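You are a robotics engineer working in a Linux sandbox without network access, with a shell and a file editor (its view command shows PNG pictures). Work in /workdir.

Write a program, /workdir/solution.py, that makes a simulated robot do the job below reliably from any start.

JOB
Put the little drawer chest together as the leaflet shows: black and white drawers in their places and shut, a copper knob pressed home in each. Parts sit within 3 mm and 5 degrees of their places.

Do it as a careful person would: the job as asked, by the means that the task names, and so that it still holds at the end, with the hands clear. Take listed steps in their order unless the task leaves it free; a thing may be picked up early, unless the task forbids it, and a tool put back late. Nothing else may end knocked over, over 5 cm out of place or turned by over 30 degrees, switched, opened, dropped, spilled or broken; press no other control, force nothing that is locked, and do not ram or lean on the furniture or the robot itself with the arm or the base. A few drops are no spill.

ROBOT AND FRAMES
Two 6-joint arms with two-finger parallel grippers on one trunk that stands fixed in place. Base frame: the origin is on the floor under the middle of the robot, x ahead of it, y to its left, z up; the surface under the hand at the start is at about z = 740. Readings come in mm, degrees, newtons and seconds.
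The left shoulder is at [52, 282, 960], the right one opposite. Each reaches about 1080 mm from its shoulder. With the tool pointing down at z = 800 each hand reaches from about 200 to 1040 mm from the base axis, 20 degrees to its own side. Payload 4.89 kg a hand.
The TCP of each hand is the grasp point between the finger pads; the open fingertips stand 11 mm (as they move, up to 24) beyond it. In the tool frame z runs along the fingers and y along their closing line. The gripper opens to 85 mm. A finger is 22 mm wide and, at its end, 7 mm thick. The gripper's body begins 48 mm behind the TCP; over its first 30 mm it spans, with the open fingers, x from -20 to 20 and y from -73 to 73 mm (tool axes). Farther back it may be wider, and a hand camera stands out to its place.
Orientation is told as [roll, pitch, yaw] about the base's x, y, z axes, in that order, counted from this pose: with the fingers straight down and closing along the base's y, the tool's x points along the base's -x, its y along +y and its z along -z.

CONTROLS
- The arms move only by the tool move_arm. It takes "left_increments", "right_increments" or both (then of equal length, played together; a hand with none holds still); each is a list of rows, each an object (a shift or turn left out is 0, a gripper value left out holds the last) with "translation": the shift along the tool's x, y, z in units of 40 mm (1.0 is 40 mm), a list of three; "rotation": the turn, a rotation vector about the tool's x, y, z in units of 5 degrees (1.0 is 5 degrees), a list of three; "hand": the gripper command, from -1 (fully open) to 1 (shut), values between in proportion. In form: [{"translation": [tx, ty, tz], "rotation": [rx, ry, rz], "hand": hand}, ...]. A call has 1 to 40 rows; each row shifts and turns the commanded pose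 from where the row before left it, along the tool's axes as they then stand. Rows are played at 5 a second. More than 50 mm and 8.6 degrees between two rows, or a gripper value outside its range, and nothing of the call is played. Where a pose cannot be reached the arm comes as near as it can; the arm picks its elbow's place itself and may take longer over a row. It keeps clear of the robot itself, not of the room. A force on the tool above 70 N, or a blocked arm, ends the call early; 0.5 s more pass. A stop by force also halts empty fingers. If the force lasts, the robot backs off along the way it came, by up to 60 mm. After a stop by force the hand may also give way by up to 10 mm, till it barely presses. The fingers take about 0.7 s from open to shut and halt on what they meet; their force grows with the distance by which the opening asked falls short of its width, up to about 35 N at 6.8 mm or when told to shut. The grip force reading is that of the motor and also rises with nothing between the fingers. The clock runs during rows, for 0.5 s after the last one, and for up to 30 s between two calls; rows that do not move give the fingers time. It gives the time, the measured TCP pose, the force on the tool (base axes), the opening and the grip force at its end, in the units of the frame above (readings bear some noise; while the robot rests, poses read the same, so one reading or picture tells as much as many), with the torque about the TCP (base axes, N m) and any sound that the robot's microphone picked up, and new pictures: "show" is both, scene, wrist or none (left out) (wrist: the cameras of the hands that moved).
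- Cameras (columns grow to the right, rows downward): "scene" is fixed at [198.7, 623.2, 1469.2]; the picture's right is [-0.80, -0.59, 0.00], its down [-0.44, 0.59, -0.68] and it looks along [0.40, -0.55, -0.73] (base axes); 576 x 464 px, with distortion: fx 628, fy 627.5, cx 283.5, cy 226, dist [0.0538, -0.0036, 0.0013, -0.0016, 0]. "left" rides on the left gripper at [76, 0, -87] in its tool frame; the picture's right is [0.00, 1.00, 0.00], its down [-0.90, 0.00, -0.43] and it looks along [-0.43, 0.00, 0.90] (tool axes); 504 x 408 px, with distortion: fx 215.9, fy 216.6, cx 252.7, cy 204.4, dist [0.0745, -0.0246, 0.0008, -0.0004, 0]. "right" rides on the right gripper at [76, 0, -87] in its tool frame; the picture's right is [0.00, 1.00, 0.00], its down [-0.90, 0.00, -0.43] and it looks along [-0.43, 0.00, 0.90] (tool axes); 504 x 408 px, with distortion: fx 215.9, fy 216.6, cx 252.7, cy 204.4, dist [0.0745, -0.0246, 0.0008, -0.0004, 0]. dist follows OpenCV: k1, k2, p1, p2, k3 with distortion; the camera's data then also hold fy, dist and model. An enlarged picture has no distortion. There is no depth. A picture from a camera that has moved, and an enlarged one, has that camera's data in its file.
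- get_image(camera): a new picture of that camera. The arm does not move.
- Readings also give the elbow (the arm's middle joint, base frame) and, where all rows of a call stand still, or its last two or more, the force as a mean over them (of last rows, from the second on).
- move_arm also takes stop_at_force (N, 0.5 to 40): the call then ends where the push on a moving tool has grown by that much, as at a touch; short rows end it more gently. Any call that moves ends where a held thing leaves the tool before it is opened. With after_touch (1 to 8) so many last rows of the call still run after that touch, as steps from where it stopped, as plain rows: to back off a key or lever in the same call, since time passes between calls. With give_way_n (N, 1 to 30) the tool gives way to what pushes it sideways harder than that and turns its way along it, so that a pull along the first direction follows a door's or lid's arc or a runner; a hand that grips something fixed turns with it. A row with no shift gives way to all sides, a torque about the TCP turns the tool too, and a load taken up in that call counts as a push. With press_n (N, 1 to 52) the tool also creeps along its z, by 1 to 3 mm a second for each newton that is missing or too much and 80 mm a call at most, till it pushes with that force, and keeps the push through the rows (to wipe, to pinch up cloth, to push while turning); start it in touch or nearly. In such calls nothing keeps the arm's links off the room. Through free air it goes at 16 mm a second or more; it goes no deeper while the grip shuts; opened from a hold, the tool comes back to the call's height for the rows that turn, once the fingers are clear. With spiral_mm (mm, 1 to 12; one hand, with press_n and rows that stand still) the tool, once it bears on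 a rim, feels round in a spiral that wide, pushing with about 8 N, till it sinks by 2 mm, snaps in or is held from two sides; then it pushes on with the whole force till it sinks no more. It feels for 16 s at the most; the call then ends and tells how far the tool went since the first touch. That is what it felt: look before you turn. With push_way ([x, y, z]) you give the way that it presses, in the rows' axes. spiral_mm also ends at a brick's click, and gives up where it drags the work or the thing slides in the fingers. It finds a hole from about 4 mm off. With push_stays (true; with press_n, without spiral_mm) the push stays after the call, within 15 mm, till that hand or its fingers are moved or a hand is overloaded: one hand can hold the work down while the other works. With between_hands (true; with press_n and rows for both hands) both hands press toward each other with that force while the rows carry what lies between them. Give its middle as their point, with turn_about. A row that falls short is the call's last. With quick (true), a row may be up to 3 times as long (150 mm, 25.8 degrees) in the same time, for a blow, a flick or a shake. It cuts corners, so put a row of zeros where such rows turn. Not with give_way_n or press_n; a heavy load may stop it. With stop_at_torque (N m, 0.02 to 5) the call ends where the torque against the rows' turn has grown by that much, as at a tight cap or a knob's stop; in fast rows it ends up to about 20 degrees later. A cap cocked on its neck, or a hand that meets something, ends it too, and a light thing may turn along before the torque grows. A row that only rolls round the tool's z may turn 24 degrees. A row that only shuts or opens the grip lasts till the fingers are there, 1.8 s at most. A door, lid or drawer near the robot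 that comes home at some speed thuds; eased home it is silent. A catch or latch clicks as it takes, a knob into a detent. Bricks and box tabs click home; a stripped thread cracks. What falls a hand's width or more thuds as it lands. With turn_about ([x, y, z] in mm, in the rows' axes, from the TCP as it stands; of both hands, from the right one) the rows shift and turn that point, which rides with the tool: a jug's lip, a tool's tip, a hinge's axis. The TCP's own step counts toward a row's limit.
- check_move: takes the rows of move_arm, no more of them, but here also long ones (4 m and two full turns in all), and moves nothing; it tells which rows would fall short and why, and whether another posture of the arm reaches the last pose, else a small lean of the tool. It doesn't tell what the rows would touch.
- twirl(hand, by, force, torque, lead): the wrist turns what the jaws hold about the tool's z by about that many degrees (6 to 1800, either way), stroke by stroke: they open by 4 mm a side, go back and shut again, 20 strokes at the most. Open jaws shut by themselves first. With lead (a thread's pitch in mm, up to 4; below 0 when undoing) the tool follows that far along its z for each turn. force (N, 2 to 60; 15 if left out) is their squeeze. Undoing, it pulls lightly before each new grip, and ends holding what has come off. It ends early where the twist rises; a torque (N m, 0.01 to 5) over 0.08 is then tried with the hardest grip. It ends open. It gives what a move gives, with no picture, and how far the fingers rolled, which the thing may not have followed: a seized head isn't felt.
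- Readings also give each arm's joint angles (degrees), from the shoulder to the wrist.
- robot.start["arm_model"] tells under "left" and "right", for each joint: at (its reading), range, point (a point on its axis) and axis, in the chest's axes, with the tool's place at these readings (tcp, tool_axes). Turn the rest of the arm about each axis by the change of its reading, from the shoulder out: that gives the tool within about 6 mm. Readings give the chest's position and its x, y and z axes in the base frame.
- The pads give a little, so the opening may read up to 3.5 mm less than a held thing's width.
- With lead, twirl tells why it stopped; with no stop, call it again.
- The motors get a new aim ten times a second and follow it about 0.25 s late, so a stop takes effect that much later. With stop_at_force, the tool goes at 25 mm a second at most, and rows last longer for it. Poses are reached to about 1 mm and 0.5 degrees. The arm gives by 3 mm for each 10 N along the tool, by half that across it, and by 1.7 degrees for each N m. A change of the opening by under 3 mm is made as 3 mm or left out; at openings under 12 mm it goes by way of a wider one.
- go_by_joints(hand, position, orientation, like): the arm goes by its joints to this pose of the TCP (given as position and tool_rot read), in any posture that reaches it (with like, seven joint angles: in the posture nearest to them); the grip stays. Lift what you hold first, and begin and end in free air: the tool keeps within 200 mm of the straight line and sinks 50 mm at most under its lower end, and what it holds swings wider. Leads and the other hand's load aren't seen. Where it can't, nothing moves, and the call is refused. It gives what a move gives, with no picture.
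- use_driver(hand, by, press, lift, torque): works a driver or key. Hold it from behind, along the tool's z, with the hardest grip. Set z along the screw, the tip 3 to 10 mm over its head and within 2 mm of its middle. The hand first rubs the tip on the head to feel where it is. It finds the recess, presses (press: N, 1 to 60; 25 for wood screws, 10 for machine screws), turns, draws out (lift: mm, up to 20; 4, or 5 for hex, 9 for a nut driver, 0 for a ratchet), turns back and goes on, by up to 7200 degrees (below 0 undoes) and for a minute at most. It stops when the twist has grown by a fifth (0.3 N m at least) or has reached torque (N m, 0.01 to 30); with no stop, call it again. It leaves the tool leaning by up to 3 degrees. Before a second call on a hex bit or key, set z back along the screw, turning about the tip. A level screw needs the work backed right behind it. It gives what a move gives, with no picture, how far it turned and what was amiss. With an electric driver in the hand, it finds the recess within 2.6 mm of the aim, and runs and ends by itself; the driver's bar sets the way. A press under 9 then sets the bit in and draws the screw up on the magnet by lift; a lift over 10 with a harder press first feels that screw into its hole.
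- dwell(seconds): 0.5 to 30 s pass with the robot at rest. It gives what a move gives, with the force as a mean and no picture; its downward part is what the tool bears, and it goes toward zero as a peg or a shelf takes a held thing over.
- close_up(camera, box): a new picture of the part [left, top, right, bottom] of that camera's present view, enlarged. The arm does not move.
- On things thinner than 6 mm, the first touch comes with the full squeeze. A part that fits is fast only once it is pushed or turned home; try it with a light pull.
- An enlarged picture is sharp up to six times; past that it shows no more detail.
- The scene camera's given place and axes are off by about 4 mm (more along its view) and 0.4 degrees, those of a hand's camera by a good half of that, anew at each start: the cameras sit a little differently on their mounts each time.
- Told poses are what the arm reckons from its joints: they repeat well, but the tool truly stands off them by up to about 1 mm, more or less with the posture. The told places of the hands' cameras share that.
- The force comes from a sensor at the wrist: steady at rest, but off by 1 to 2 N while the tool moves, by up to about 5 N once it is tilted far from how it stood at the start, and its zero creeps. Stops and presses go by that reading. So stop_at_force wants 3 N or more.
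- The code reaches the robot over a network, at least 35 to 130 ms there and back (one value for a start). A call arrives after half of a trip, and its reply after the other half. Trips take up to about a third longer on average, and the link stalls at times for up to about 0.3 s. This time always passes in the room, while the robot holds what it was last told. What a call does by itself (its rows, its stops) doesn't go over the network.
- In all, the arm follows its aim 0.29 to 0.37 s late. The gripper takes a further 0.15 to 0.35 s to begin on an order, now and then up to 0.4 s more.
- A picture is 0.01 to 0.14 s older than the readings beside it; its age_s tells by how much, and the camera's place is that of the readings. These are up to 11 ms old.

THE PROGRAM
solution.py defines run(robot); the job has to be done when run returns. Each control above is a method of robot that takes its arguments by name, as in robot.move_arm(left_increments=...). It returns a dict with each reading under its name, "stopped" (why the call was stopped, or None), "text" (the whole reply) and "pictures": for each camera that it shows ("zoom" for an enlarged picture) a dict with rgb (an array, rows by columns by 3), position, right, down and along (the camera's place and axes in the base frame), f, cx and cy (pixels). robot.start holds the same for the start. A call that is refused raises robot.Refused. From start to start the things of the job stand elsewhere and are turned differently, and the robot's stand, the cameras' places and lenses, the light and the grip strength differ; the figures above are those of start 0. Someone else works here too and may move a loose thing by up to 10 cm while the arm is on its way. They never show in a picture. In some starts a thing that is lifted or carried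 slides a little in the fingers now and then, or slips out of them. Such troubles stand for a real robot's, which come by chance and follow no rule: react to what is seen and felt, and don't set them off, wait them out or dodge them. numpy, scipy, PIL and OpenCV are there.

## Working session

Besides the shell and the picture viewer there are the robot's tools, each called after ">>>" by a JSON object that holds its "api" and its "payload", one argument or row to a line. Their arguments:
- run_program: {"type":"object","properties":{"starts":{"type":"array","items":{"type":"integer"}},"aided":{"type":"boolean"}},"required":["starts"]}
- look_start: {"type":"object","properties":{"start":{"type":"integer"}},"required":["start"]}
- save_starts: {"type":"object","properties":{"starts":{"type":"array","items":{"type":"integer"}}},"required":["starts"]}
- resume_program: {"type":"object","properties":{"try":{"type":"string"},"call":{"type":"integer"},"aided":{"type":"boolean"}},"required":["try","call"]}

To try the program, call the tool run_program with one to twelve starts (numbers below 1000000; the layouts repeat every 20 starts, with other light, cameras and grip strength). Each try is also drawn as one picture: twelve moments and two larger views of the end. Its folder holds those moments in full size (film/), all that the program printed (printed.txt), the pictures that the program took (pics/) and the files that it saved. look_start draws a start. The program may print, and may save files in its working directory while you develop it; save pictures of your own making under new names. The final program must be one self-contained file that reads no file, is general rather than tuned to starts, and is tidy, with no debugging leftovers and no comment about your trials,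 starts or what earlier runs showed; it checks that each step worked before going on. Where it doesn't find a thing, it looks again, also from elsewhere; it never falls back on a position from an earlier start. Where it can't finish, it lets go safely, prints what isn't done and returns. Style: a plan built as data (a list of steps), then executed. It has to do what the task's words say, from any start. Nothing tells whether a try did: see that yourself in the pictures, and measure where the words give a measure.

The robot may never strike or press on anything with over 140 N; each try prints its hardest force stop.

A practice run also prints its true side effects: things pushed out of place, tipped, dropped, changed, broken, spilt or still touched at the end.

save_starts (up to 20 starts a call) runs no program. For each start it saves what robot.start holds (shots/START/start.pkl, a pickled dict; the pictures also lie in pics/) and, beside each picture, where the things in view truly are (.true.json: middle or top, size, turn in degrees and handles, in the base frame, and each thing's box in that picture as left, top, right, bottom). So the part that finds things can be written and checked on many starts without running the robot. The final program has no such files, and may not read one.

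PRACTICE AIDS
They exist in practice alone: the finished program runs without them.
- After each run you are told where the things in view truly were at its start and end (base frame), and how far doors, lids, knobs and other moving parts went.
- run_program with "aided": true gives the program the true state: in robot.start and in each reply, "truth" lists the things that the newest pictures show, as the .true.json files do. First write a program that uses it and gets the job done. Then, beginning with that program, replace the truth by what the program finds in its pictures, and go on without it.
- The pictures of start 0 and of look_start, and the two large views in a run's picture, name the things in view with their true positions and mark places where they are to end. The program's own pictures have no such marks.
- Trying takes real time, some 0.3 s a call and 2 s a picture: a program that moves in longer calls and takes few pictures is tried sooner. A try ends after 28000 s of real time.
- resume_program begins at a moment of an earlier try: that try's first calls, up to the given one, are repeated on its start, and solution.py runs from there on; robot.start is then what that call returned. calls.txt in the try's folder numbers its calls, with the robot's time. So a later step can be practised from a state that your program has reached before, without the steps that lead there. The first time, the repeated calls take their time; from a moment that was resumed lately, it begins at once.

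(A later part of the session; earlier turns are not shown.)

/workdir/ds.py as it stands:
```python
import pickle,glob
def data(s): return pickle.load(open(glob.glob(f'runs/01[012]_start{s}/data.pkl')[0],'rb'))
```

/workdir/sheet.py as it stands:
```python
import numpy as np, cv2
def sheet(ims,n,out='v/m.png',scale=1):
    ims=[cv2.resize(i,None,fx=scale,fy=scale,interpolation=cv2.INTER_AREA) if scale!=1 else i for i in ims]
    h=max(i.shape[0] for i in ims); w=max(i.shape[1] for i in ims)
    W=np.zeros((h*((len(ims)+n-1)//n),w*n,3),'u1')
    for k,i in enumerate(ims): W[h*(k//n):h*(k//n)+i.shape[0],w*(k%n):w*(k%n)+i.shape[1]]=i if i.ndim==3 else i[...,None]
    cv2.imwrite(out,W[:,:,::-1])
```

```bash
cd /workdir && cat src/i_*.py src/j_*.py
```

```text
# ---------------------------------------------------------------- picking up and putting down

def grip(kind, pitch, yaw=0):
    """The hand's frame in the frame of a thing that it takes with this lean."""
    if kind == "drawer":
        tips = frame(-13, 0, 14, pitch=pitch, yaw=yaw)
    else:
        tips = frame(-7.5, 0, -8.3 + 11 * np.sin(np.radians(abs(pitch))), pitch=pitch, yaw=yaw)
    return tips @ frame(z=fingertip(GRIP_WIDTH[kind]))


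FITTING_GRIP = {"drawer": grip("drawer", -25), "knob": grip("knob", -20)}
SPARE_GRIPS = {kind: [frame(x) @ grip(kind, pitch, yaw) for x in shifts for pitch in (0, -25, 25) for yaw in (0, 180)]
               for kind, shifts in (("drawer", (0, 32)), ("knob", (0,)))}
IN_HAND = {"drawer": ((5, 1.1, 7, 0.7, 10, 0.7), (0, 10, 20)), "knob": ((1.5, 1.1, 4, 0, 6, 1), (0,))}


def hemmed_in(thing, solids):
    """Whether these boxes leave a hand no room to take a part in any way."""
    hand = hand_spheres(OPENING[thing.kind])
    return all(clearance(placed(thing.place @ hold, hand), solids) < 5 for hold in SPARE_GRIPS[thing.kind])


def grip_room(job, arm, thing, hold, place=None, solids=()):
    """How much room a hand has to take a thing this way, where it lies or at another place."""
    hand = (thing.place if place is None else place) @ hold
    solids = job.scene.solids(without=[thing]) + list(solids)
    return min(arm.room(raised(hand, lift), OPENING[thing.kind], solids) for lift in (0, 140))


def fitting_arms(job, thing, place=None, solids=()):
    """The arms that can take a thing in the way needed to fit it; the left arm backs the chest for the knobs."""
    arms = [job.right] if thing.kind == "knob" else job.nearest_arms(thing.place if place is None else place)
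    return [arm for arm in arms if grip_room(job, arm, thing, FITTING_GRIP[thing.kind], place, solids) > 4]


def pick_up(job, arm, thing, hold):
    arm.take_turn()
    arm.travel(raised(thing.place @ hold, 60), gap=OPENING[thing.kind])
    job.measure(arm, thing)
    for _ in range(3):
        hand = thing.place @ hold
        arm.move(at_level(hand, max(arm.place[2, 3], hand[2, 3] + 3)), step=10)
        if not arm.feel(hand, force=7):
            if arm.place[2, 3] > hand[2, 3] + 3:
                raise Trouble(f"the fingers met something above the {thing.kind}")
            arm.move(raised(arm.place, 1.5))
        job.measure(arm, thing)
        x, y, _, _, _, yaw = figures(inv(thing.place) @ arm.place @ inv(hold))
        if abs(x) < 1.5 and abs(y) < 2.5 and abs(yaw) < 4:
            break
    else:
        raise Trouble(f"the fingers do not come level with the {thing.kind}")
    arm.set_gap(0)
    if abs(arm.gap - GRIP_WIDTH[thing.kind]) > 2.5:
        raise Trouble(f"the fingers did not close on the {thing.kind}")
    x, _, z, _, pitch, _ = figures(inv(thing.place) @ arm.place)
    arm.held, arm.in_hand = thing, inv(frame(x, 0, z, pitch=pitch, yaw=figures(hold)[5]))
    arm.move(raised(arm.place, 12), step=6)
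    measure_held(job, arm)


def measure_held(job, arm):
    """Finds how the held thing sits in the fingers, also if it has slid down."""
    thing, view = arm.held, arm.look_at(arm.held)
    span, slides = IN_HAND[thing.kind]
    thing.place = job.locate(arm, thing, span, [thing.place @ frame(z=-slide) for slide in slides], view)
    arm.in_hand = inv(arm.place) @ thing.place


def check_grip(job, arm):
    """Makes sure that the held thing still sits well enough to be fitted."""
    measure_held(job, arm)
    kind = arm.held.kind
    shift, turn = apart(inv(arm.in_hand), FITTING_GRIP[kind])
    if shift > {"drawer": 12, "knob": 5}[kind] or turn > 8:
        raise Trouble(f"the {kind} has slid in the fingers")


def free_spot(job, arm, thing, hold, keep_out):
    """A place near by to put a thing down, out of the way and turned so that it can be taken for fitting."""
    solids = job.scene.solids(without=[thing]) + keep_out
    spots = []
    middle = np.mean([other.place[1, 3] for other in job.scene.things])
    for x, y in itertools.product(range(380, 781, 25), middle + np.arange(-250, 301, 25)):
        spot = resting(thing.kind, frame(x, y))
        room = clearance(placed(spot, thing.points), solids)
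        if room > 12:
            spots.append((apart(spot, thing.place)[0] - 4 * min(room, 45), spot))
    chest_to_be = keep_out[:1]
    for _, spot in sorted(spots, key=lambda entry: entry[0]):
        if grip_room(job, arm, thing, hold, spot) > 6 and fitting_arms(job, thing, spot, chest_to_be):
            return spot
    return None


def put_down(job, arm, spot):
    thing = arm.held
    arm.travel(raised(spot @ inv(arm.in_hand), 12))
    measure_held(job, arm)
    arm.move(raised(spot @ inv(arm.in_hand), 6), step=6)
    arm.set_down()
    arm.move(raised(arm.place, 60), step=15)
    job.measure(arm, thing)


def relocate(job, things, keep_out):
    """Moves one of these parts out of these boxes, to where a hand can take it for fitting; or else a neighbour."""
    neighbours = [other for other in job.scene.parts if other not in things
                  and any(apart(other.place, thing.place)[0] < 110 for thing in things)]
    for thing in things + neighbours:
        ways = [(grip_room(job, arm, thing, hold), arm, hold)
                for hold in SPARE_GRIPS[thing.kind] for arm in job.nearest_arms(thing.place)]
        for room, arm, hold in sorted(ways, key=lambda way: -min(way[0], 8)):
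            spot = free_spot(job, arm, thing, hold, keep_out) if room > 1 else None
            if spot is not None:
                pick_up(job, arm, thing, hold)
                return put_down(job, arm, spot)
    raise Trouble(f"no hand can move the {things[0].kind}")


def choose_part(job, kind, colour=""):
    """The handiest part of this kind and the arm to fit it. Where none can be taken so, moves one and gives None."""
    chest = job.scene.chest.place
    parts = sorted(job.scene.lying(kind, colour), key=lambda part: apart(part.place, chest @ frame(-120))[0])
    for part in parts:
        for arm in fitting_arms(job, part):
            return arm, part
    relocate(job, parts, work_space(chest))
    return None, None


# ---------------------------------------------------------------- standing the chest where both arms can work

SITE_X, SITE_Y = (500, 640), (10, 190)
CREEP = 25.0
STANDOFF = 2.0
BACKSTOP_GAP = 40.0


def work_space(site):
    """The boxes that the chest at this site, and the parts on their way into it, take up."""
    return moved(site, [box(-56, 66, -70, 70, 0, CHEST_TOP), box(-175, 0, -76, 76, 0, 60)])


def backstop(chest, slot, standoff):
    """The left hand with its fingers behind the chest, in line with this slot's knob."""
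    tips = frame(CHEST_BACK + standoff, slot.y, slot.z + HOLE_HEIGHT, pitch=15)
    return chest @ tips @ frame(11, 0, fingertip(BACKSTOP_GAP) - 4)


def fixed_solids(scene):
    return scene.solids(without=[thing for thing in scene.things if thing.kind != "block"])


def good_site(job, site):
    x, y, *_, yaw = figures(site)
    if not (SITE_X[0] - 25 < x < SITE_X[1] + CREEP + 15 and SITE_Y[0] - 25 < y < SITE_Y[1] + 25 and abs(yaw) < 12):
        return False
    solids = fixed_solids(job.scene)
    return not in_the_way(job.scene.lying("block"), work_space(site)[1:]) and all(
        job.left.room(backstop(site, slot, 15), BACKSTOP_GAP, solids) > 5 for slot in job.scene.slots)


def in_the_way(things, solids):
    return [thing for thing in things if clearance(placed(thing.place, thing.points), solids) < 0]


def slide_and_turn(start, site):
    """The chest's places as it is slid to the site and then turned there."""
    start, site = figures(resting("chest", start)), figures(site)
    slid, turned = np.r_[site[:3], start[3:]], np.r_[site[:5], start[5] + wrap(site[5] - start[5])]
    slide = np.linspace(start, slid, int(norm(slid - start) / 25) + 2)
    turn = np.linspace(slid, turned, int(abs(turned[5] - slid[5]) / 10) + 2)
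    return [frame(*mark) for mark in np.r_[slide, turn[1:]]]


def hemmed_by_chest(scene, site):
    solids = moved(site, SOLIDS["chest"][:2])
    return [part for part in scene.parts if apart(part.place, site)[0] < 200 and hemmed_in(part, solids)]


def obstructing(scene, site, keep_out):
    """The parts that lie in these boxes or that the chest at this site would hem in."""
    return list(dict.fromkeys(in_the_way(scene.parts, keep_out) + hemmed_by_chest(scene, site)))


def choose_site(job):
    """The site that asks for the least moving of things; gives it with the boxes that must be clear."""
    scene, here = job.scene, job.scene.chest.place
    front = -75 if any(slot.knob for slot in scene.slots) else -55
    stuck = hemmed_by_chest(scene, here)
    options = []
    for site in [here] + [frame(x, y, TABLE) for x in np.linspace(*SITE_X, 8) for y in np.linspace(*SITE_Y, 10)]:
        if good_site(job, site) and good_site(job, site @ frame(CREEP)):
            way = [] if site is here else slide_and_turn(here, site)[1:]
            keep_out = padded(work_space(site), 8) + [moved(place, [box(front, 55, -71, 71, 0, 60)])[0] for place in way]
            cost = sum(2000 if part in stuck else 120 for part in obstructing(scene, site, keep_out))
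            cost += 2000 * len(in_the_way(scene.lying("block"), keep_out)) + 100 * bool(way) + apart(here, site)[0]
            options.append((cost, site, keep_out))
    if not options:
        raise Trouble("there is no room for the chest")
    return min(options, key=lambda option: option[0])[1:]


def chest_ready(job):
    scene, here = job.scene, job.scene.chest.place
    return good_site(job, here) and not obstructing(scene, here, work_space(here)[1:])


def guide_chest(job, site):
    """Slides and turns the chest with the open fingers pressed on its top."""
    scene, chest = job.scene, job.scene.chest
    solids = scene.solids(without=[chest, *scene.fitted])
    for arm, turn in itertools.product(job.nearest_arms(chest.place), (0, 180)):
        hold = frame(z=CHEST_TOP + fingertip(OPEN), yaw=turn)
        if all(arm.room(place @ hold, OPEN, solids) > 5 for place in slide_and_turn(chest.place, site)):
            break
    else:
        raise Trouble("no hand can turn the chest")
    arm.take_turn()
    arm.travel(raised(chest.place @ hold, 90), gap=OPEN)
    job.measure(arm, chest)
    arm.move(raised(chest.place @ hold, 25), step=20)
    job.measure(arm, chest)
    if arm.feel(raised(chest.place @ hold, -6), force=4, step=3):
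        raise Trouble("the fingers did not meet the chest's top")
    touch = arm.place[2, 3]
    arm.play([{}] * 6, press_n=13)
    path = [at_level(place @ hold, arm.place[2, 3]) for place in slide_and_turn(chest.place, site)[1:]]
    rows = [step for step in arm.rows(path, step=7) if norm(step.get("translation", 0)) + norm(step.get("rotation", 0)) > 1e-3]
    arm.play(rows, press_n=13)
    scene.update(chest, resting("chest", arm.place @ inv(hold)))
    arm.play(arm.rows([at_level(arm.place, touch + 15)], step=4))
    arm.move(raised(arm.place, 75))
    job.measure(arm, chest)
    scene.front_known = False


def set_up_chest(job):
    """Makes room and brings the chest to a site, one thing at a time."""
    site, keep_out = choose_site(job)
    stuck = hemmed_by_chest(job.scene, job.scene.chest.place)
    if blocking := [part for part in obstructing(job.scene, site, keep_out) if part not in stuck]:
        relocate(job, blocking, keep_out)
    else:
        guide_chest(job, site)
```

```bash
cd /workdir && cat src/k_*.py src/l_*.py src/z_debug.py
```

```text
# ---------------------------------------------------------------- looking at what is in the chest

STAYED = (3, 3, 1.1, 0, 0, 1)
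IN_CHEST = (5, 1.1, 1.1, 0.3, 0.7, 0.7)
IN_DRAWER = (3, 1.1, 1.1, 0, 2, 2)
TIGHT_PART = 4.0
GIVE = 0.7
AIM_HIGH = 0.4


def stands_out(thing, home):
    """How far a drawer or a knob is short of this place."""
    return -(inv(home) @ thing.place)[0, 3]


def drawer_out(job, slot):
    return stands_out(slot.drawer, slot.seat(job.scene.chest))


def drawer_shut(job, slot):
    return slot.drawer and drawer_out(job, slot) < (1.4 if slot.pressed else 2.0)


def in_slot(seat, out):
    """The place of a drawer that stands out this far; past its middle it tips till it jams."""
    tilt = np.degrees(2.5 / (88 - out)) if out > 45 else 0
    return seat @ frame(-43.2, pitch=-tilt) @ frame(43.2 - out)


def face_front(job, arm):
    """Measures the chest with the hand that will work on it, so that its camera's errors cancel."""
    arm.take_turn()
    arm.hop(job.scene.chest.place @ frame(-105, 0, 140, pitch=-25), gap=OPEN)
    job.measure(arm, job.scene.chest)


def measure_drawer(job, arm, slot):
    """Measures a drawer in its slot. One that stood far out and does not show has fallen."""
    seat, out = slot.seat(job.scene.chest), drawer_out(job, slot)
    try:
        job.measure(arm, slot.drawer, IN_CHEST, [in_slot(seat, x) for x in range(0, 73, 8) if -20 < x - out < 30])
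    except Trouble:
        if out > 30:
            slot.drawer = None
        raise


def measure_knob(job, arm, slot):
    """Measures a knob, which tells best where its drawer is. One that was not fast and does not show has fallen."""
    seat, out = slot.seat(job.scene.chest), drawer_out(job, slot)
    guesses = [seat @ frame(-x) @ KNOB_HOME for x in range(0, 73, 4) if -20 < x - out < 20]
    try:
        job.measure(arm, slot.knob, IN_DRAWER, guesses)
    except Trouble:
        if not slot.pressed:
            slot.knob = None
        raise
    out = stands_out(slot.knob, seat @ KNOB_HOME)
    slot.pressed = slot.pressed or out < 1
    slot.drawer.place = seat @ frame(-out if slot.pressed else min(TIGHT_PART - out, 0))


def measure_slot(job, arm, slot):
    face_front(job, arm)
    (measure_knob if slot.knob else measure_drawer)(job, arm, slot)


def inspect(job):
    face_front(job, job.right)
    for slot in job.scene.slots:
        measure_knob(job, job.right, slot)
    job.inspected = True


# ---------------------------------------------------------------- the drawers

def along_chest(job, place, by):
    return frame(*job.scene.chest.place[:3, 0] * by) @ place


def pusher(face):
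    """The shut hand whose leading fingertips touch this point, pushing along its x."""
    return face @ frame(pitch=-28) @ frame(-11, 0, fingertip(0))


def insert_drawer(job, slot):
    """Slides a drawer in as far as the fingers allow."""
    scene, chest = job.scene, job.scene.chest
    arm, drawer = choose_part(job, "drawer", slot.colour)
    if not arm:
        return

    def hand(out):
        return slot.seat(chest) @ frame(-out, 0, 0.4) @ inv(arm.in_hand)

    face_front(job, arm)
    pick_up(job, arm, drawer, FITTING_GRIP["drawer"])
    arm.travel(hand(112))
    for out in (104, 97):
        check_grip(job, arm)
        arm.move(hand(out), step=10)
    arm.settle(hand(97))
    fingers = apply(inv(arm.in_hand), [11, 0, -fingertip(GRIP_WIDTH["drawer"])])[0]
    try:
        for out in (68, max(fingers - DRAWER_FRONT + 3, 35)):
            if not arm.feel(hand(out), force=7, step=3):
                raise Trouble("the drawer does not go in")
            if apart(job.locate(arm, chest, STAYED), chest.place)[0] > 4:
                raise Trouble("the drawer pushes the chest along")
    except Trouble:
        if arm.held:
            arm.move(along_chest(job, arm.place, -65), step=8)
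        else:
            slot.drawer = drawer
        raise
    scene.loose.remove(drawer)
    arm.held, slot.drawer = None, drawer
    arm.set_gap(OPENING["drawer"])
    arm.move(raised(along_chest(job, arm.place, -60), 12), step=10)


def shut_drawer(job, slot):
    """Pushes a drawer in, on its front or on its knob, till the chest just begins to slide."""
    arm = next((arm for arm in job.arms.values() if not arm.parked), job.right)
    measure_slot(job, arm, slot)
    spot = inv(slot.drawer.place) @ slot.knob.place @ frame(KNOB_END) if slot.knob else frame(DRAWER_FRONT, 0, 31)
    seat = slot.seat(job.scene.chest)

    def hand(out):
        return pusher(seat @ frame(-out) @ frame(*spot[:3, 3]))

    job.inspected = False
    arm.hop(hand(drawer_out(job, slot) + 15), gap=0)
    arm.feel(hand(-2), force=8, step=4)
    job.scene.update(slot.drawer, seat @ frame(-2))
    arm.move(along_chest(job, arm.place, -30), step=10)
    measure_slot(job, arm, slot)


# ---------------------------------------------------------------- the knobs

def place_backstop(job, slot):
    """Stands the left fingers just behind the chest, going by the left camera."""
    arm, expected = job.left, job.scene.chest.place
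    arm.travel(raised(backstop(expected, slot, 14), 95), gap=BACKSTOP_GAP)
    chest = job.locate(arm, job.scene.chest)
    if apart(chest, expected)[0] > 6:
        raise Trouble("the chest has been moved")
    if not arm.feel(backstop(chest, slot, 12), force=7):
        raise Trouble("the left hand met something behind the chest")
    arm.move(backstop(chest, slot, STANDOFF), step=3)
    arm.settle(backstop(chest, slot, STANDOFF))


def push(job, forces, rise=0.0):
    """Presses toward the backstop with each force in turn till a snap is heard; tells whether one was.

    The push may rise by some degrees, to make up for the hand's sagging under the load.
    """
    arm, chest = job.right, job.scene.chest
    way = (HAND_TO_TOOL @ (inv(arm.place) @ chest.place @ frame(pitch=-rise))[:3, 0]).tolist()
    job.inspected = False
    if arm.feel(along_chest(job, arm.place, 35), force=5, step=2):
        raise Trouble("the push met nothing")
    job.scene.update(chest, along_chest(job, chest.place, STANDOFF))
    for force in forces:
        arm.play([{}] * 10, press_n=force, push_way=way)
        if snapped := "snap" in arm.heard:
            break
    felt = -np.dot(arm.reads("ft_force"), chest.place[:3, 0])
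    arm.move(along_chest(job, arm.place, -GIVE * max(felt - 3, 0)), step=2)
    return snapped


def stand_back(job, slot):
    """Takes both hands off the chest and looks at the slot."""
    job.right.move(along_chest(job, job.right.place, -35), step=8)
    job.left.move(along_chest(job, job.left.place, 14), step=5)
    measure_slot(job, job.right, slot)


def insert_knob(job, slot):
    """Pushes a knob into its hole as hard as the grip allows."""
    scene = job.scene
    arm, knob = choose_part(job, "knob")
    if not arm:
        return

    def hand(out):
        x, y, *_ = figures(inv(scene.chest.place) @ slot.drawer.place @ KNOB_HOME)
        return scene.chest.place @ frame(x - out, y, slot.z + HOLE_HEIGHT + AIM_HIGH) @ inv(arm.in_hand)

    measure_slot(job, arm, slot)
    pick_up(job, arm, knob, FITTING_GRIP["knob"])
    arm.travel(hand(45))
    check_grip(job, arm)
    place_backstop(job, slot)
    arm.move(hand(20), step=8)
    check_grip(job, arm)
    arm.move(hand(14), step=5)
    arm.settle(hand(14))
    try:
        slot.pressed = push(job, (14, 23, 29))
    finally:
        if slot.pressed or not arm.held or -8 < stands_out(knob, slot.drawer.place @ KNOB_HOME) < 7.5:
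            scene.loose.remove(knob)
            arm.held, slot.knob = None, knob
    if arm.held:
        arm.move(along_chest(job, arm.place, -35), step=5)
        raise Trouble("the knob did not go into its hole")
    arm.set_gap(BACKSTOP_GAP)
    stand_back(job, slot)


def press_knob(job, slot):
    """Presses on a knob's end with the shut fingers, harder than a grip can; off its middle to right a tilt."""
    arm, chest = job.right, job.scene.chest
    measure_slot(job, arm, slot)
    x, y, z, _, tilt, _ = figures(inv(chest.place) @ slot.knob.place @ frame(KNOB_END))
    end = chest.place @ frame(x, y, z + np.clip(0.7 - 0.9 * tilt, -4, 5))
    arm.hop(pusher(end @ frame(-20)), gap=0)
    place_backstop(job, slot)
    arm.move(pusher(end @ frame(-3)), step=5)
    arm.settle(pusher(end @ frame(-3)))
    slot.pressed = push(job, (20, 30, 38, 45, 52), rise=5)
    stand_back(job, slot)


# ---------------------------------------------------------------- getting out of trouble

def empty_hands(job):
    """Puts what is held down at a free spot; where that fails, right under the hand."""
    for arm in job.arms.values():
        if arm.held:
            with suppress(Trouble):
                measure_held(job, arm)
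                spot = free_spot(job, arm, arm.held, inv(arm.in_hand), work_space(job.scene.chest.place))
                if spot is not None and arm.load_height > 3:
                    put_down(job, arm, spot)
        if arm.held:
            arm.set_down()


def lift_hands(job):
    """Takes the hands up from among the things and away."""
    for arm in job.arms.values():
        if arm.place[2, 3] < TABLE + 150:
            if arm.gap > 10:
                arm.set_gap(min(arm.gap + 15, OPEN))
            arm.move(at_level(arm.place, TABLE + 190), step=15)
    park(job)
    job.troubled = False


# ---------------------------------------------------------------- the plan

@dataclass
class Step:
    name: str
    action: Callable
    done: Callable
    tries: int = 12


def make_plan(job):
    """The steps in their order. The first two have work to do only after something went wrong."""
    scene, arms = job.scene, job.arms.values()

    def for_slot(slot, name, action, done):
        return Step(name.format(slot.name), lambda job: action(job, slot), lambda: done(slot))

    plan = [Step("put down what is held", empty_hands, lambda: not any(arm.held for arm in arms), tries=20),
            Step("lift the hands", lift_hands, lambda: not job.troubled, tries=50),
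            Step("calibrate the cameras", calibrate, lambda: all(arm.correction is not None for arm in arms)),
            Step("find the parts", survey, lambda: job.surveyed, tries=30),
            Step("find the chest's front", find_front, lambda: scene.front_known, tries=50),
            Step("stand the chest facing the robot", set_up_chest, lambda: chest_ready(job), tries=30)]
    for slot in scene.slots:
        plan += [for_slot(slot, "put in the {} drawer", insert_drawer, lambda slot: slot.drawer),
                 for_slot(slot, "shut the {} drawer", shut_drawer, lambda slot: drawer_shut(job, slot))]
    for slot in scene.slots:
        plan += [for_slot(slot, "put in the {} knob", insert_knob, lambda slot: slot.knob),
                 for_slot(slot, "press the {} knob home", press_knob, lambda slot: slot.pressed)]
    return plan + [Step("check the whole chest", inspect, lambda: job.inspected),
                   Step("take the hands away", park, lambda: all(arm.parked for arm in arms))]


def run(robot):
    """Always works on the first step that is not done, so that what has come undone is done again."""
    job = Job(robot)
    plan = make_plan(job)
    while step := next((step for step in plan if not step.done()), None):
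        if not step.tries:
            for tidy_up in (empty_hands, lift_hands):
                with suppress(Trouble):
                    tidy_up(job)
            print("Not done:", "; ".join(step.name for step in plan if not step.done()))
            return
        step.tries -= 1
        try:
            step.action(job)
        except Trouble as trouble:
            print(f"{step.name}: {trouble}")
            job.troubled, job.surveyed, job.inspected = True, False, False
    print("The chest is put together.")




# ==== DEBUG (not part of the final program)
import builtins,sys,time,traceback,pickle
_log=open('log.txt','w'); _fits=open('fits.pkl','wb'); _S={'n':0,'job':None,'img':0}
def L(*a): print(f"[{_S['n']}]",*a,file=_log,flush=True)
np.set_printoptions(precision=1,suppress=True,linewidth=200)
def print(*a,**k):
    builtins.print(*a,**k)
    if 'file' not in k: L('PRINT',*a)
_call=Link.call
def call(self,control,**kw):
    r=_call(self,control,**kw); _S['n']+=1
    extra=[l[:200] for l in r['text'].split('\n') if l and not l.startswith(('left_','right_','chest','t:','left joints','right joints'))] if control!='close_up' else []
    if control=='move_arm':
        h='left' if 'left_increments' in kw else 'right'
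        if extra or len(kw)>1: L('   mv',h[0],{k:v for k,v in kw.items() if 'incr' not in k and k!='push_way'},np.array(r[h+'_position']),np.array(r[h+'_tool_rot']),'F',np.array(r[h+'_ft_force']),'T',np.round(np.array(r[h+'_wrist_torque'])*100),'gap',r[h+'_finger_gap'],extra)
    _S['truth']=r.get('truth') or _S.get('truth',[]) if control!='close_up' else r.get('truth',[])
    return r
Link.call=call
_bf=Job.best_fit
def best_fit(self,view,thing,guesses,span):
    place,m=_bf(self,view,thing,guesses,span)
    nm={'chest':'chest frame','drawer':'mini drawer','knob':'copper knob','block':'knob block'}[thing.kind]
    c=apply(place,[0,0,{'chest':58,'drawer':22,'knob':0,'block':8}[thing.kind]])
    T=sorted((t for t in _S.get('truth',[]) if nm in t['name']),key=lambda t:norm(c-t['centre']))
    held=any(a.held is thing for a in self.arms.values())
    L('  fit',thing.kind,'HELD' if held else '',f'{m:.2f}',figures(place),'d',figures(inv(guesses[0 if held else len(guesses)//2])@place)[[0,1,2,4,5]] if len(guesses)%2 else '','err '+str(c-T[0]['centre']) if T else '')
    pickle.dump(dict(n=_S['n'],kind=thing.kind,held=held,eye=view.eye,axes=view.axes,f=view.focal,c=view.centre,solids=view.solids+self.scene.solids([thing]),guesses=guesses,span=span,place=place,m=m,truth=T[:1]),_fits); _fits.flush()
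    im=view.rgb.astype('u1').copy(); E=thing.edges(place,view.eye); P=apply(place,E[:,:3]); P=P[~hidden(P,view.eye,view.solids+self.scene.solids([thing]))]
    for a in np.clip(view.project(P),-999,1999): cv2.circle(im,(int(a[0]*16),int(a[1]*16)),16,(255,0,255),-1,cv2.LINE_AA,4)
    cv2.putText(im,f"{_S['n']} {thing.kind} {m:.2f}",(5,22),0,.7,(255,0,0),2); cv2.imwrite(f"f{_S['n']:04d}_{thing.kind}.jpg",im[:,:,::-1])
    return place,m
Job.best_fit=best_fit
def _trace(name):
    f=globals()[name]
    def g(*a,**k):
        L(name,*[getattr(x,'name',None) or getattr(x,'side',None) or (x.kind+str(x.place[:2,3].round()) if isinstance(x,Thing) else figures(x) if isinstance(x,np.ndarray) else '') for x in a[1:]],'t',a[0].link.reading['t'])
        try: r=f(*a,**k)
        except Trouble as e: L('TROUBLE in',name,e); raise
        sc=a[0].scene
        if name=='survey': L('  scene',[(t.kind,t.colour,figures(t.place)[[0,1,5]].round().tolist()) for t in sc.things],[f[:,:2].round().tolist() for f in sc.leaflets])
        if name in('shut_drawer','insert_knob','press_knob','inspect'): L('  state',[(round(float(drawer_out(a[0],s)),1),round(float(stands_out(s.knob,s.drawer.place@KNOB_HOME)),1) if s.knob else None,int(s.pressed)) for s in sc.slots if s.drawer])
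        return r
    globals()[name]=g
for _n in 'survey find_front pick_up put_down relocate guide_chest insert_drawer shut_drawer insert_knob press_knob inspect empty_hands lift_hands place_backstop'.split(): _trace(_n)
_cu=Arm.close_up
_off=open('offsets.txt','w')
def close_up(self,w):
    v=_cu(self,w); builtins.print(_S['n'],self.side,self.told.round(),np.round(self.offset,2).tolist(),file=_off,flush=True); return v
Arm.close_up=close_up
_play=Arm.play
def play(self,rows,**o):
    r=_play(self,rows,**o)
    if self.held and self.held.kind=='knob' and o.get('stop_at_force')==5:
        v=self.look_at(self.held); _S['job'].best_fit(v,self.held,[self.held.place],(1.5,1.1,1.1,0,6,1))
    return r
Arm.play=play
_ji=Job.__init__
def ji(self,r): _ji(self,r); _S['job']=self
Job.__init__=ji
_travel=Arm.travel
def travel(self,goal,gap=None):
    st=dict(side=self.side,reading={k:v for k,v in self.link.reading.items() if k.startswith(('left_','right_'))},goal=goal,gap=gap,in_hand=self.in_hand,held=self.held.kind if self.held else None,things=[(t.kind,t.place,t is self.held) for t in self.scene.things],leaflets=self.scene.leaflets)
    try: return _travel(self,goal,gap)
    except Trouble as e:
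        if 'no free' in str(e): pickle.dump(st,open(f"way{_S['n']}.pkl",'wb'))
        raise
Arm.travel=travel
_run=run
def run(robot):
    global _MAXT
    t0=time.time()
    try: _run(robot)
    except _Stop: builtins.print('DEBUG STOP')
    finally: L('END real',round(time.time()-t0))
class _Stop(Exception): pass
_p=print
def print(*a,**k):
    _p(*a,**k)
    if 'file' in k: return
    _S['tr']=_S.get('tr',0)+1
    if _S['tr']>=MAX_TROUBLES and ':' in str(a[0]): raise _Stop
MAX_TROUBLES=6
```

```bash
cd /workdir && cat src/c_*.py src/f_*.py; cat t11.py
```

```text
# ---------------------------------------------------------------- the shapes of the things

def box(x0, x1, y0, y1, z0, z1):
    """A box as the frame at its middle and its half sizes."""
    return frame((x0 + x1) / 2, (y0 + y1) / 2, (z0 + z1) / 2), np.abs([x1 - x0, y1 - y0, z1 - z0]) / 2


def box_lines(solid):
    corners = apply(solid[0], solid[1] * list(itertools.product((-1, 1), repeat=3)))
    return [(corners[i], corners[i + bit]) for i in range(8) for bit in (1, 2, 4) if not i & bit]


def loop(*corners):
    return list(zip(corners, corners[1:] + corners[:1]))


def mirrored(lines):
    return lines + [np.multiply(line, [1, -1, 1]) for line in lines]


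def dotted(lines, spacing):
    """Rows of a point and the line's direction, all along these lines."""
    rows = []
    for a, b in np.array(lines, float):
        count = max(2, round(norm(b - a) / spacing))
        rows += [(*(a + (b - a) * (i + 1) / (count + 1)), *(b - a) / norm(b - a)) for i in range(count)]
    return np.array(rows)


def ring(x, z, radius, count):
    """The same for a circle about a line along x."""
    turns = np.linspace(0, 2 * np.pi, count, endpoint=False)
    return np.array([(x, radius * c, z + radius * s, 0, -s, c) for c, s in zip(np.cos(turns), np.sin(turns))])


CHEST_FRONT, CHEST_BACK, CHEST_TOP = -47.7, 48.2, 115.5
CHEST_RADIUS = 84.0
DRAWER_FRONT, HOLE_HEIGHT = -47.0, 21.0
KNOB_END, KNOB_TIP = -15.5, 15.5
KNOB_PROFILE = np.array([(KNOB_END, 8), (-13.5, 10), (-2.2, 10), (0.7, 6), (4, 8), (5.5, 8),
                         (5.51, 3.95), (12, 3.95), (KNOB_TIP, 2.7)])
KNOB_HEAD = [(x, y, 0) for x in range(-13, -2, 2) for y in range(-7, 8, 2)]
KNOB_HOME = frame(DRAWER_FRONT - 6, 0, HOLE_HEIGHT)
GRIP_WIDTH = {"drawer": 56.4, "knob": 20.0}
RESTING_HEIGHT = {"chest": 0.0, "drawer": 0.0, "knob": 10.0, "block": 0.0}

SOLIDS = {
    "chest": [box(-50.4, 50.4, -66.7, 66.7, 111.5, CHEST_TOP), box(CHEST_FRONT, CHEST_BACK, -63.7, 63.7, 16, 111.5)],
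    "drawer": [box(DRAWER_FRONT, -43.2, -29.9, 29.9, 0, 44), box(-43.2, 42, -28.2, 28.2, 0, 40),
               box(42, 47, -26.2, 26.2, 2, 38)],
    "knob": [box(KNOB_END, 5.5, -10, 10, -10, 10), box(5.5, KNOB_TIP, -4, 4, -4, 4)],
    "block": [box(-90, 90, -20, 20, 0, 16)],
}
SOLIDS["chest"] += [box(x - 7, x + 7, y - 7, y + 7, 0, 16) for x in (-38, 38) for y in (-52, 52)]

CUBBY_LINES = mirrored([line for low, high in ((19.5, 62), (65.5, 108)) for line in loop(
    (CHEST_FRONT, 1.8, low), (CHEST_FRONT, 60.2, low), (CHEST_FRONT, 60.2, high), (CHEST_FRONT, 1.8, high))])
DIVIDER_LINES = mirrored([((CHEST_FRONT, 1.8, 22), (CHEST_FRONT, 1.8, 102)), ((CHEST_FRONT, 4, 62), (CHEST_FRONT, 56, 62)),
                          ((CHEST_FRONT, 4, 65.5), (CHEST_FRONT, 56, 65.5))])
EDGES = {
    "chest": dotted(box_lines(SOLIDS["chest"][0]) + box_lines(SOLIDS["chest"][1]) + CUBBY_LINES, 4),
    "drawer": np.r_[
        dotted(box_lines(SOLIDS["drawer"][0]) + box_lines(SOLIDS["drawer"][2])[-2:]
               + mirrored([((-43.2, 28.2, 0), (42, 28.2, 0)), ((-43.2, 28.2, 40), (42, 28.2, 40)),
                           ((42, 28.2, 0), (42, 28.2, 40)), ((47, 26.2, 2), (47, 26.2, 38)),
                           ((-43.2, 25.2, 40), (41.8, 25.2, 40)), ((41.8, 0, 40), (41.8, 25.2, 40))]), 3.5),
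        ring(DRAWER_FRONT - 0.7, HOLE_HEIGHT, 5.1, 20)],
    "block": dotted(box_lines(SOLIDS["block"][0]), 5),
}


def knob_edges(eye):
    """The rims and the outline of a knob that can be seen from this eye, in the knob's frame."""
    lines = []
    for (x0, r0), (x1, r1) in zip(KNOB_PROFILE, KNOB_PROFILE[1:]):
        graze = (r0 + (r1 - r0) / (x1 - x0) * (eye[0] - x0)) / np.hypot(*eye[1:])
        if abs(graze) < 1:
            for turn in np.arctan2(eye[2], eye[1]) + np.array([-1, 1]) * np.arccos(graze):
                lines.append([(x, r * np.cos(turn), r * np.sin(turn)) for x, r in ((x0, r0), (x1, r1))])
    rims = [ring(x, 0, r, int(4 * r)) for x, r in KNOB_PROFILE[[0, 1, 2, 5, 8]]]
    edges = np.vstack(rims + ([dotted(lines, 0.8)] if lines else []))
    toward = (eye - edges[:, :3]) / norm(eye - edges[:, :3], axis=1, keepdims=True)
    trail = edges[:, None, :3] + np.arange(0.7, 32, 0.7)[:, None] * toward[:, None]
    inside = norm(trail[..., 1:], axis=2) < np.interp(trail[..., 0], *KNOB_PROFILE.T, left=0, right=0) - 0.08
    return edges[~inside.any(axis=1)]


def finger_edges(gap):
    tip, y = -fingertip(gap), gap / 2
    root = tip + 37.5
    return dotted(mirrored([
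        ((-11, y + 1.4, tip + 5), (-11, y + 1.4, root)), ((-11, y + 6.5, tip + 5), (-11, y + 6.5, root)),
        ((11, y, tip + 5), (11, y, root)), ((-11, y + 1.4, root), (-11, y + 6.5, root)),
        ((-6, y, tip), (6, y, tip)), ((-11, y, tip + 3.7), (-11, y + 6.5, tip + 3.7))]), 0.8)


def hand_solids(gap):
    """Boxes that cover what the hand hides from its own camera."""
    tip, y = -fingertip(gap), gap / 2
    fingers = [box(-width, width, side * y, side * (y + thick), tip + low, 55)
               for side in (-1, 1) for width, thick, low in ((11, 7, 0), (8, 14, 14), (16, 34, 40))]
    knuckle = np.array([0, y / 2 + 40 + gap / 24, tip / 2 + 57 + gap / 7.2, gap * 0.8 - 55])
    knuckles = [(frame(*knuckle * [1, side, 1, side]), np.array([15, 9, 32])) for side in (-1, 1)]
    return fingers + knuckles + [box(-20, 20, -75, 75, 53, 80)]


def moved(place, solids):
    return [(place @ middle, half) for middle, half in solids]


def hidden(points, eye, solids):
    """Which points lie behind one of these boxes."""
    behind = np.zeros(len(points), bool)
    for middle, half in solids:
        start = apply(inv(middle), points)
        way = apply(inv(middle), eye) - start + 1e-9
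        enter, leave = np.sort([(0.35 - half - start) / way, (half - 0.35 - start) / way], axis=0)
        behind |= (leave.min(axis=1) > np.maximum(enter.max(axis=1), 0)) & (enter.max(axis=1) < 1)
    return behind


def clearance(spheres, solids):
    """The least distance between these spheres and these boxes."""
    least = np.inf
    for middle, half in solids:
        beyond = np.abs((spheres[:, :3] - middle[:3, 3]) @ middle[:3, :3]) - half
        distance = norm(np.maximum(beyond, 0), axis=1) + np.minimum(beyond.max(axis=1), 0)
        least = min(least, (distance - spheres[:, 3]).min())
    return least


@dataclass(eq=False)
class Thing:
    kind: str
    place: np.ndarray
    colour: str = ""
    seen_from: np.ndarray = None

    @property
    def solids(self):
        return moved(self.place, SOLIDS[self.kind])

    @property
    def points(self):
        """Spheres of no size all through it, in its own frame."""
        points = [apply(middle, list(itertools.product(*[np.linspace(-h, h, int(h / 7) + 2) for h in half])))
                  for middle, half in SOLIDS[self.kind]]
        return np.pad(np.vstack(points), ((0, 0), (0, 1)))

    def edges(self, place, eye):
        """Its edges that it does not hide itself, were it at this place."""
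        eye = apply(inv(place), eye)
        if self.kind == "knob":
            return knob_edges(eye)
        return EDGES[self.kind][~hidden(EDGES[self.kind][:, :3], eye, SOLIDS[self.kind])]


# ---------------------------------------------------------------- what is known of the table

SHUT = -4.5


@dataclass(eq=False)
class Slot:
    """A place in the chest and what has been put there."""
    name: str
    colour: str
    y: float
    z: float
    drawer: Thing = None
    knob: Thing = None
    pressed: bool = False

    def seat(self, chest):
        return chest.place @ frame(SHUT, self.y, self.z)


def leaflet_slots():
    """The drawers' places in the leaflet's order; left and right as seen from the front."""
    return [Slot("bottom left", "black", 31, 20), Slot("bottom right", "white", -31, 20),
            Slot("top left", "white", 31, 66), Slot("top right", "black", -31, 66)]


class Scene:
    def __init__(self):
        self.chest = Thing("chest", frame())
        self.slots = leaflet_slots()
        self.loose, self.leaflets = [], []
        self.chest_seen = self.front_known = False

    @property
    def fitted(self):
        return [thing for slot in self.slots for thing in (slot.drawer, slot.knob) if thing]

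    @property
    def parts(self):
        return [thing for thing in self.loose if thing.kind != "block"]

    @property
    def things(self):
        return self.loose + ([self.chest] + self.fitted if self.chest_seen else [])

    def solids(self, without=()):
        solids = [solid for thing in self.things if thing not in without for solid in thing.solids]
        return solids + [leaflet_solid(foot) for foot in self.leaflets]

    def lying(self, kind, colour=""):
        return [thing for thing in self.loose if (thing.kind, thing.colour) == (kind, colour)]

    def missing(self):
        """The kinds of part that are still needed and not all found."""
        needed = [("drawer", slot.colour) for slot in self.slots if not slot.drawer]
        needed += [("knob", "") for slot in self.slots if not slot.knob]
        short = {kind for kind, colour in needed if len(self.lying(kind, colour)) < needed.count((kind, colour))}
        return short if self.chest_seen else short | {"chest"}

    def update(self, thing, place):
        """Notes a thing's new place; what sits in it goes along."""
        riders = self.fitted if thing is self.chest else [s.knob for s in self.slots if s.drawer is thing and s.knob]
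        for rider in riders:
            rider.place = place @ inv(thing.place) @ rider.place
        thing.place = place

    def add_leaflet(self, foot, eye):
        """Joins a piece of a leaflet's foot to a known one; lines printed on a known leaflet are left out."""
        for index, known in enumerate(self.leaflets):
            ends = np.array(sorted([*known, *foot], key=lambda end: end[1]))
            line = np.interp(ends[:, 1], ends[[0, -1], 1], ends[[0, -1], 0])
            if np.ptp(ends[:, 1]) < 450 and np.abs(ends[:, 0] - line).max() < 8:
                self.leaflets[index] = ends[[0, -1]]
                return
        if not hidden(foot.mean(axis=0, keepdims=True), eye, [leaflet_solid(known) for known in self.leaflets])[0]:
            self.leaflets.append(foot)


from dev import *
import pickle
class R: 
    start=pickle.load(open('shots/7/start.pkl','rb'))
job=Job(R); sc=job.scene
sc.chest.place=frame(657,169,740); sc.chest_seen=True
k=Thing('knob',frame(840,-92,750,yaw=75)); sc.loose=[Thing('block',frame(790,-51,740,yaw=-90)),k]
sc.leaflets=[np.array([[894.,0,740],[900,427,740]]),np.array([[899.,-768,740],[892,-452,740]])]
for arm in job.arms.values():
    print(arm.side,[round(grip_room(job,arm,k,h),1) for h in [FITTING_GRIP['knob']]+SPARE_GRIPS['knob']])
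for x in range(826,850,3):
    k.place=frame(x,-92,750,yaw=90); print(x,[round(grip_room(job,job.right,k,h),1) for h in [FITTING_GRIP['knob']]+SPARE_GRIPS['knob']])
```

```bash
cd /workdir && cat src/d_*.py src/e_*.py; cat dev.py | head -30; grep -n "TROUBLE\|PRINT" runs/033_start21/log.txt | head -20
```

```text
# ---------------------------------------------------------------- pictures

def edge_field(rgb, blur):
    """For each pixel a complex number: its size tells how clear an edge is, its angle is twice the normal's."""
    smooth = cv2.GaussianBlur(np.sqrt(rgb + 8), (0, 0), blur)
    slope = cv2.Sobel(smooth, -1, 1, 0) + 1j * cv2.Sobel(smooth, -1, 0, 1)
    power = (np.abs(slope) ** 2).sum(axis=2)
    return (slope ** 2).sum(axis=2) / (power + 4 * np.median(power[power > 1e-6]) + 0.5)


def sample(image, pixels):
    pixels = np.atleast_2d(pixels[..., 0]), np.atleast_2d(pixels[..., 1])
    return cv2.remap(image, *np.float32(pixels), cv2.INTER_LINEAR, borderMode=cv2.BORDER_REPLICATE)


def camera_frame(picture):
    return np.vstack([np.column_stack([picture[key] for key in ("right", "down", "along", "position")]), (0, 0, 0, 1)])


class View:
    """An enlarged picture, which has no distortion, and the camera that took it."""

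    def __init__(self, picture, correction, solids):
        self.rgb = picture["rgb"].astype(np.float32)
        self.size = np.array(self.rgb.shape[1::-1])
        self.axes = camera_frame(picture)[:3, :3]
        self.eye = picture["position"] + correction
        self.focal, self.centre = picture["f"], np.array([picture["cx"], picture["cy"]])
        self.solids = solids
        self.field = edge_field(self.rgb, 0.9)

    def project(self, points):
        seen = (np.asarray(points, float) - self.eye) @ self.axes
        return self.centre + self.focal * seen[..., :2] / np.maximum(seen[..., 2:], 1)

    def shows(self, points, border=3):
        pixels = self.project(points)
        return ((pixels > border) & (pixels < self.size - border)).all(axis=-1)

    def at_height(self, pixel, z):
        way = self.axes @ np.r_[(pixel - self.centre) / self.focal, 1]
        return self.eye + way * (z - self.eye[2]) / way[2]

    def colour(self, points):
        return np.median(sample(self.rgb, self.project(points))[0], axis=0)

    def trace(self, edges, place):
        """Where these edges fall, their normals, and how the six figures of a small move shift them."""
        pixels = self.project(apply(place, edges[:, :3]))
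        along = (self.project(apply(place, edges[:, :3] + 0.1 * edges[:, 3:])) - pixels) @ [1, 1j]
        shifts = [self.project(apply(place @ frame(*nudge), edges[:, :3])) - pixels for nudge in 0.1 * np.eye(6)]
        return pixels, 1j * along / (np.abs(along) + 1e-9), 10 * np.stack(shifts, axis=2)

    def match(self, pixels, normals, blur):
        """How well the picture's edges agree with these, from -1 to 1, for each set of pixels."""
        field = cv2.GaussianBlur(np.dstack([self.field.real, self.field.imag]).astype(np.float32), (0, 0), blur)
        return ((sample(field, pixels) @ [1, 1j]) * np.conj(normals ** 2)).real.mean(axis=1)

    def offsets(self, pixels, normals, reach):
        """How far along each normal the nearest clear edge lies, and where there is one."""
        steps = np.arange(-reach - 1, reach + 1.1, 0.5)
        smooth = cv2.GaussianBlur(np.sqrt(self.rgb + 8), (0, 0), 0.7)
        lines = [(pixels @ [1, 1j])[:, None] + (steps + aside) * normals[:, None] for aside in (-1.5j, 0, 1.5j)]
        profile = sum(sample(smooth, np.dstack([line.real, line.imag])) for line in lines) / 3
        slope = norm(profile[:, 2:] - profile[:, :-2], axis=2)
        before, here, after, steps = slope[:, :-2], slope[:, 1:-1], slope[:, 2:], steps[2:-2]
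        merit = ((here > before) & (here >= after) & (here > 0.2)) * np.sqrt(here) * np.exp(-(steps / reach) ** 2)
        exact = steps + 0.25 * (before - after) / np.minimum(before - 2 * here + after, -1e-6)
        return exact[np.arange(len(pixels)), merit.argmax(axis=1)], merit.max(axis=1) > 0

    def search(self, edges, place, span, radius):
        """The best place on a grid that shifts the edges by up to this many pixels."""
        pixels, normals, shifts = self.trace(edges[::1 + len(edges) // 150], place)
        pitch = radius / 3 / np.abs(shifts).max(axis=1).mean(axis=0)
        counts = np.minimum(np.round(span / pitch), 3) * (span > 1)
        grid = pitch * np.array(list(itertools.product(*[np.arange(-count, count + 1) for count in counts])))
        trials = pixels + np.einsum("npk,gk->gnp", shifts, grid)
        return place @ frame(*grid[self.match(trials, normals, max(radius / 6, 1)).argmax()])

    def refine(self, edges, place, guess, span):
        """Least squares on the distances to the picture's edges, with a pull toward the guess."""
        stiffness = np.diag(1 / (span + 1e-4) ** 2)
        for reach in (4, 3, 2, 2):
            pixels, normals, shifts = self.trace(edges, place)
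            offsets, found = self.offsets(pixels, normals, reach)
            effect = shifts[:, 0] * normals.real[:, None] + shifts[:, 1] * normals.imag[:, None]
            step, astray = np.zeros(6), figures(inv(guess) @ place)
            for _ in range(6):
                weighted = effect.T * found / (1 + (3 * (offsets - effect @ step) / reach) ** 2) / 4
                step = np.linalg.solve(weighted @ effect + stiffness, weighted @ offsets - stiffness @ astray)
            place = place @ frame(*step)
        return place

    def fit(self, edges_at, guess, span, solids=()):
        """Moves a shape from the guess till its edges lie on the picture's; gives its place and the match.

        span tells how far each of the six figures may be off. Near and far searches are both tried.
        """
        def in_sight(place):
            edges = edges_at(place, self.eye)
            points = apply(place, edges[:, :3])
            sight = edges[:, :3] - apply(inv(place), self.eye)
            end_on = np.abs((sight * edges[:, 3:]).sum(axis=1)) > 0.965 * norm(sight, axis=1)
            return edges[self.shows(points) & ~end_on & ~hidden(points, self.eye, solids)]

        def attempt(radii):
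            place = guess
            for radius in radii:
                place = self.search(expected, place, span, radius)
            edges = in_sight(place)
            if len(edges) < 20:
                return guess, 0.0
            place = self.refine(edges, place, guess, span)
            lengthwise = np.abs(edges[:, 3]) > 0.7
            groups = [group for group in (edges[lengthwise], edges[~lengthwise]) if len(group) >= 10]
            matches = [self.match(*self.trace(group, place)[:2], 0.5)[0] for group in (edges, *groups)]
            return place, min(matches[0], min(matches) + 0.15) - 0.04 * norm(figures(inv(guess) @ place)[:3] / span[:3])

        span, expected = np.array(span, float), in_sight(guess)
        if len(expected) < 20:
            return guess, 0.0
        widest = (np.abs(self.trace(expected, guess)[2]).max(axis=1).mean(axis=0) * span).max()
        radii = np.geomspace(max(widest, 6), 6, 2 + int(np.log(max(widest, 6) / 6)))
        return max((attempt(radii[first:]) for first in range(len(radii))), key=lambda fit: fit[1])


# ---------------------------------------------------------------- spotting things in an overview

CELL, CELLS = 2.0, 400
FAR_HALF = 600.0
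TOP_FACES = {"chest": (100.8, 133.4, CHEST_TOP), "block": (180, 40, 16), "drawer": (90, 55, 41)}


def from_above(view, height):
    """The view laid flat on a level plane, rows along x and columns along y, and each cell's point."""
    steps = CELL * (np.arange(CELLS) - CELLS / 2)
    points = view.at_height(view.size / 2, TABLE + height) + np.dstack(np.meshgrid(steps, steps, 0, indexing="ij"))
    return sample(view.rgb, view.project(points)), points


def padded(solids, by):
    return [(middle, half + by) for middle, half in solids]


def uncovered(mask, points, view, solids):
    """The mask without the cells that are out of the view or behind these boxes."""
    mask = mask & view.shows(points)
    mask[mask] = ~hidden(points[mask], view.eye, padded(solids, 4))
    return mask


def spot_faces(view, length, width, height):
    """Frames on the table under level rectangles of this size and height, the clearest first."""
    rgb, points = from_above(view, height)
    field = edge_field(rgb, 0.6) * view.shows(points)
    best, best_yaw = np.zeros((CELLS, CELLS), np.float32), np.zeros((CELLS, CELLS))
    for yaw in range(0, 180, 4):
        turn = cv2.getRotationMatrix2D((CELLS / 2, CELLS / 2), -yaw, 1)
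        aligned = cv2.warpAffine(np.float32((field * np.exp(2j * np.radians(yaw))).real), turn, (CELLS, CELLS))
        ends = cv2.dilate(cv2.blur(-aligned, (int(width / CELL), 1)), np.ones((3, 1)))
        sides = cv2.dilate(cv2.blur(aligned, (1, int(length / CELL))), np.ones((1, 3)))
        four = [np.roll(image, s * round(size / CELL / 2), axis)
                for axis, (image, size) in enumerate(((ends, length), (sides, width))) for s in (-1, 1)]
        score = (np.min(four, axis=0) + np.mean(four, axis=0)) / 2
        score = cv2.warpAffine(score, turn, (CELLS, CELLS), flags=cv2.WARP_INVERSE_MAP | cv2.INTER_LINEAR)
        best_yaw[score > best] = yaw
        best = np.maximum(best, score)
    found = []
    while best.max() > 0.6 and len(found) < 8:
        cell = np.unravel_index(best.argmax(), best.shape)
        found.append(frame(*points[cell][:2], TABLE, yaw=best_yaw[cell]))
        best[norm(points - points[cell], axis=2) < 0.7 * width] = 0
    return found


def redness(rgb):
    return (rgb[..., 0] + 5) / (rgb[..., 2] + 5)


def coppery(rgb):
    return rgb[..., 0] > 1.25 * rgb[..., 1]


def spot_knobs(view, solids):
    """Frames at the small copper-coloured patches."""
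    rgb, points = from_above(view, RESTING_HEIGHT["knob"])
    copper = coppery(rgb) & (redness(rgb) > 1.7 * redness(np.median(view.rgb, axis=(0, 1))))
    copper = cv2.morphologyEx(np.uint8(uncovered(copper, points, view, solids)), cv2.MORPH_CLOSE, np.ones((3, 3)))
    count, labels = cv2.connectedComponents(copper)
    patches = [points[labels == label] for label in range(1, count)]
    return [frame(*patch.mean(axis=0)) for patch in patches if 200 < len(patch) * CELL ** 2 < 1400]


def spot_leaflet_feet(view, solids):
    """The ends of straight edges across the table's far half that are longer than any part, the nearest first."""
    rgb, points = from_above(view, 0)
    edges = uncovered(edge_field(rgb, 0.6).real < -0.75, points, view, solids)
    lines = cv2.HoughLinesP(np.uint8(edges), 1, np.pi / 360, 80, minLineLength=200 / CELL, maxLineGap=3)
    ends = [points[line[0, [1, 3]], line[0, [0, 2]]] for line in ([] if lines is None else lines)]
    across = [pair for pair in ends if np.ptp(pair[:, 0]) < 0.25 * np.ptp(pair[:, 1]) and pair[0, 0] > FAR_HALF]
    return sorted(across, key=lambda pair: pair[:, 0].sum())


def leaflet_solid(foot):
    """A thick slab under the sloping face of a leaflet that stands on this line."""
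    a, b = sorted(foot, key=lambda end: end[1])
    yaw = np.degrees(np.arctan2(a[0] - b[0], b[1] - a[1]))
    return moved(frame(*(a + b) / 2, pitch=22, yaw=yaw), [box(-2, 200, *(norm(b - a) / 2 + 8) * np.r_[-1, 1], 0, 300)])[0]


import glob,types,sys,time
import numpy as np, cv2
from sheet import sheet
from ds import data
np.set_printoptions(precision=2,suppress=True,linewidth=170)
exec(''.join(open(f).read() for f in sorted(glob.glob('src/[a-w]_*.py'))))
def draw(view,thing,place,solids=(),edges=None,im=None):
    if im is None: im=view.rgb.astype('u1').copy()
    E=thing.edges(place,view.eye) if edges is None else edges
    P=apply(place,E[:,:3]); P=P[~hidden(P,view.eye,solids)]
    for a in view.project(P): cv2.circle(im,(int(a[0]*16),int(a[1]*16)),16,(255,0,255),-1,cv2.LINE_AA,4)
    return im
def label(im,t): cv2.putText(im,t,(5,22),0,.7,(255,0,0),2); return im
def tkind(t):
    n=t['name']; return 'chest' if n=='chest frame' else 'drawer' if 'mini drawer' in n else 'knob' if n=='copper knob' else 'block' if n=='knob block' else None
def tplace(t):
    k=tkind(t); return frame(*t['centre'][:2],TABLE+RESTING_HEIGHT[k],yaw=t['yaw']+(90 if k in('chest','drawer') else 0))
def calib(D,h):
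    p=D['fing'][h][2]; v=View(p,0,[]); E=finger_edges(p['gap'])
    pl,sc=v.fit(lambda *a:E,p['hand'],(8,8,8,.3,.3,.3))
    return -(inv(p['hand'])@pl)[:3,3],sc,figures(inv(p['hand'])@pl)
def mkview(p,cal): return View(p,p['hand'][:3,:3]@cal[p['side']],moved(p['hand'],hand_solids(p['gap'])))
32:[60] TROUBLE in pick_up the drawer is not where it was expected
33:[60] TROUBLE in insert_drawer the drawer is not where it was expected
34:[60] PRINT put in the bottom left drawer: the drawer is not where it was expected
234:[441] TROUBLE in insert_knob no free way for the right arm
235:[441] PRINT put in the top right knob: no free way for the right arm
237:[443] TROUBLE in lift_hands no free way for the right arm
238:[443] PRINT lift the hands: no free way for the right arm
240:[443] TROUBLE in lift_hands no free way for the right arm
241:[443] PRINT lift the hands: no free way for the right arm
243:[443] TROUBLE in lift_hands no free way for the right arm
244:[443] PRINT lift the hands: no free way for the right arm
246:[443] TROUBLE in lift_hands no free way for the right arm
247:[443] PRINT lift the hands: no free way for the right arm
```

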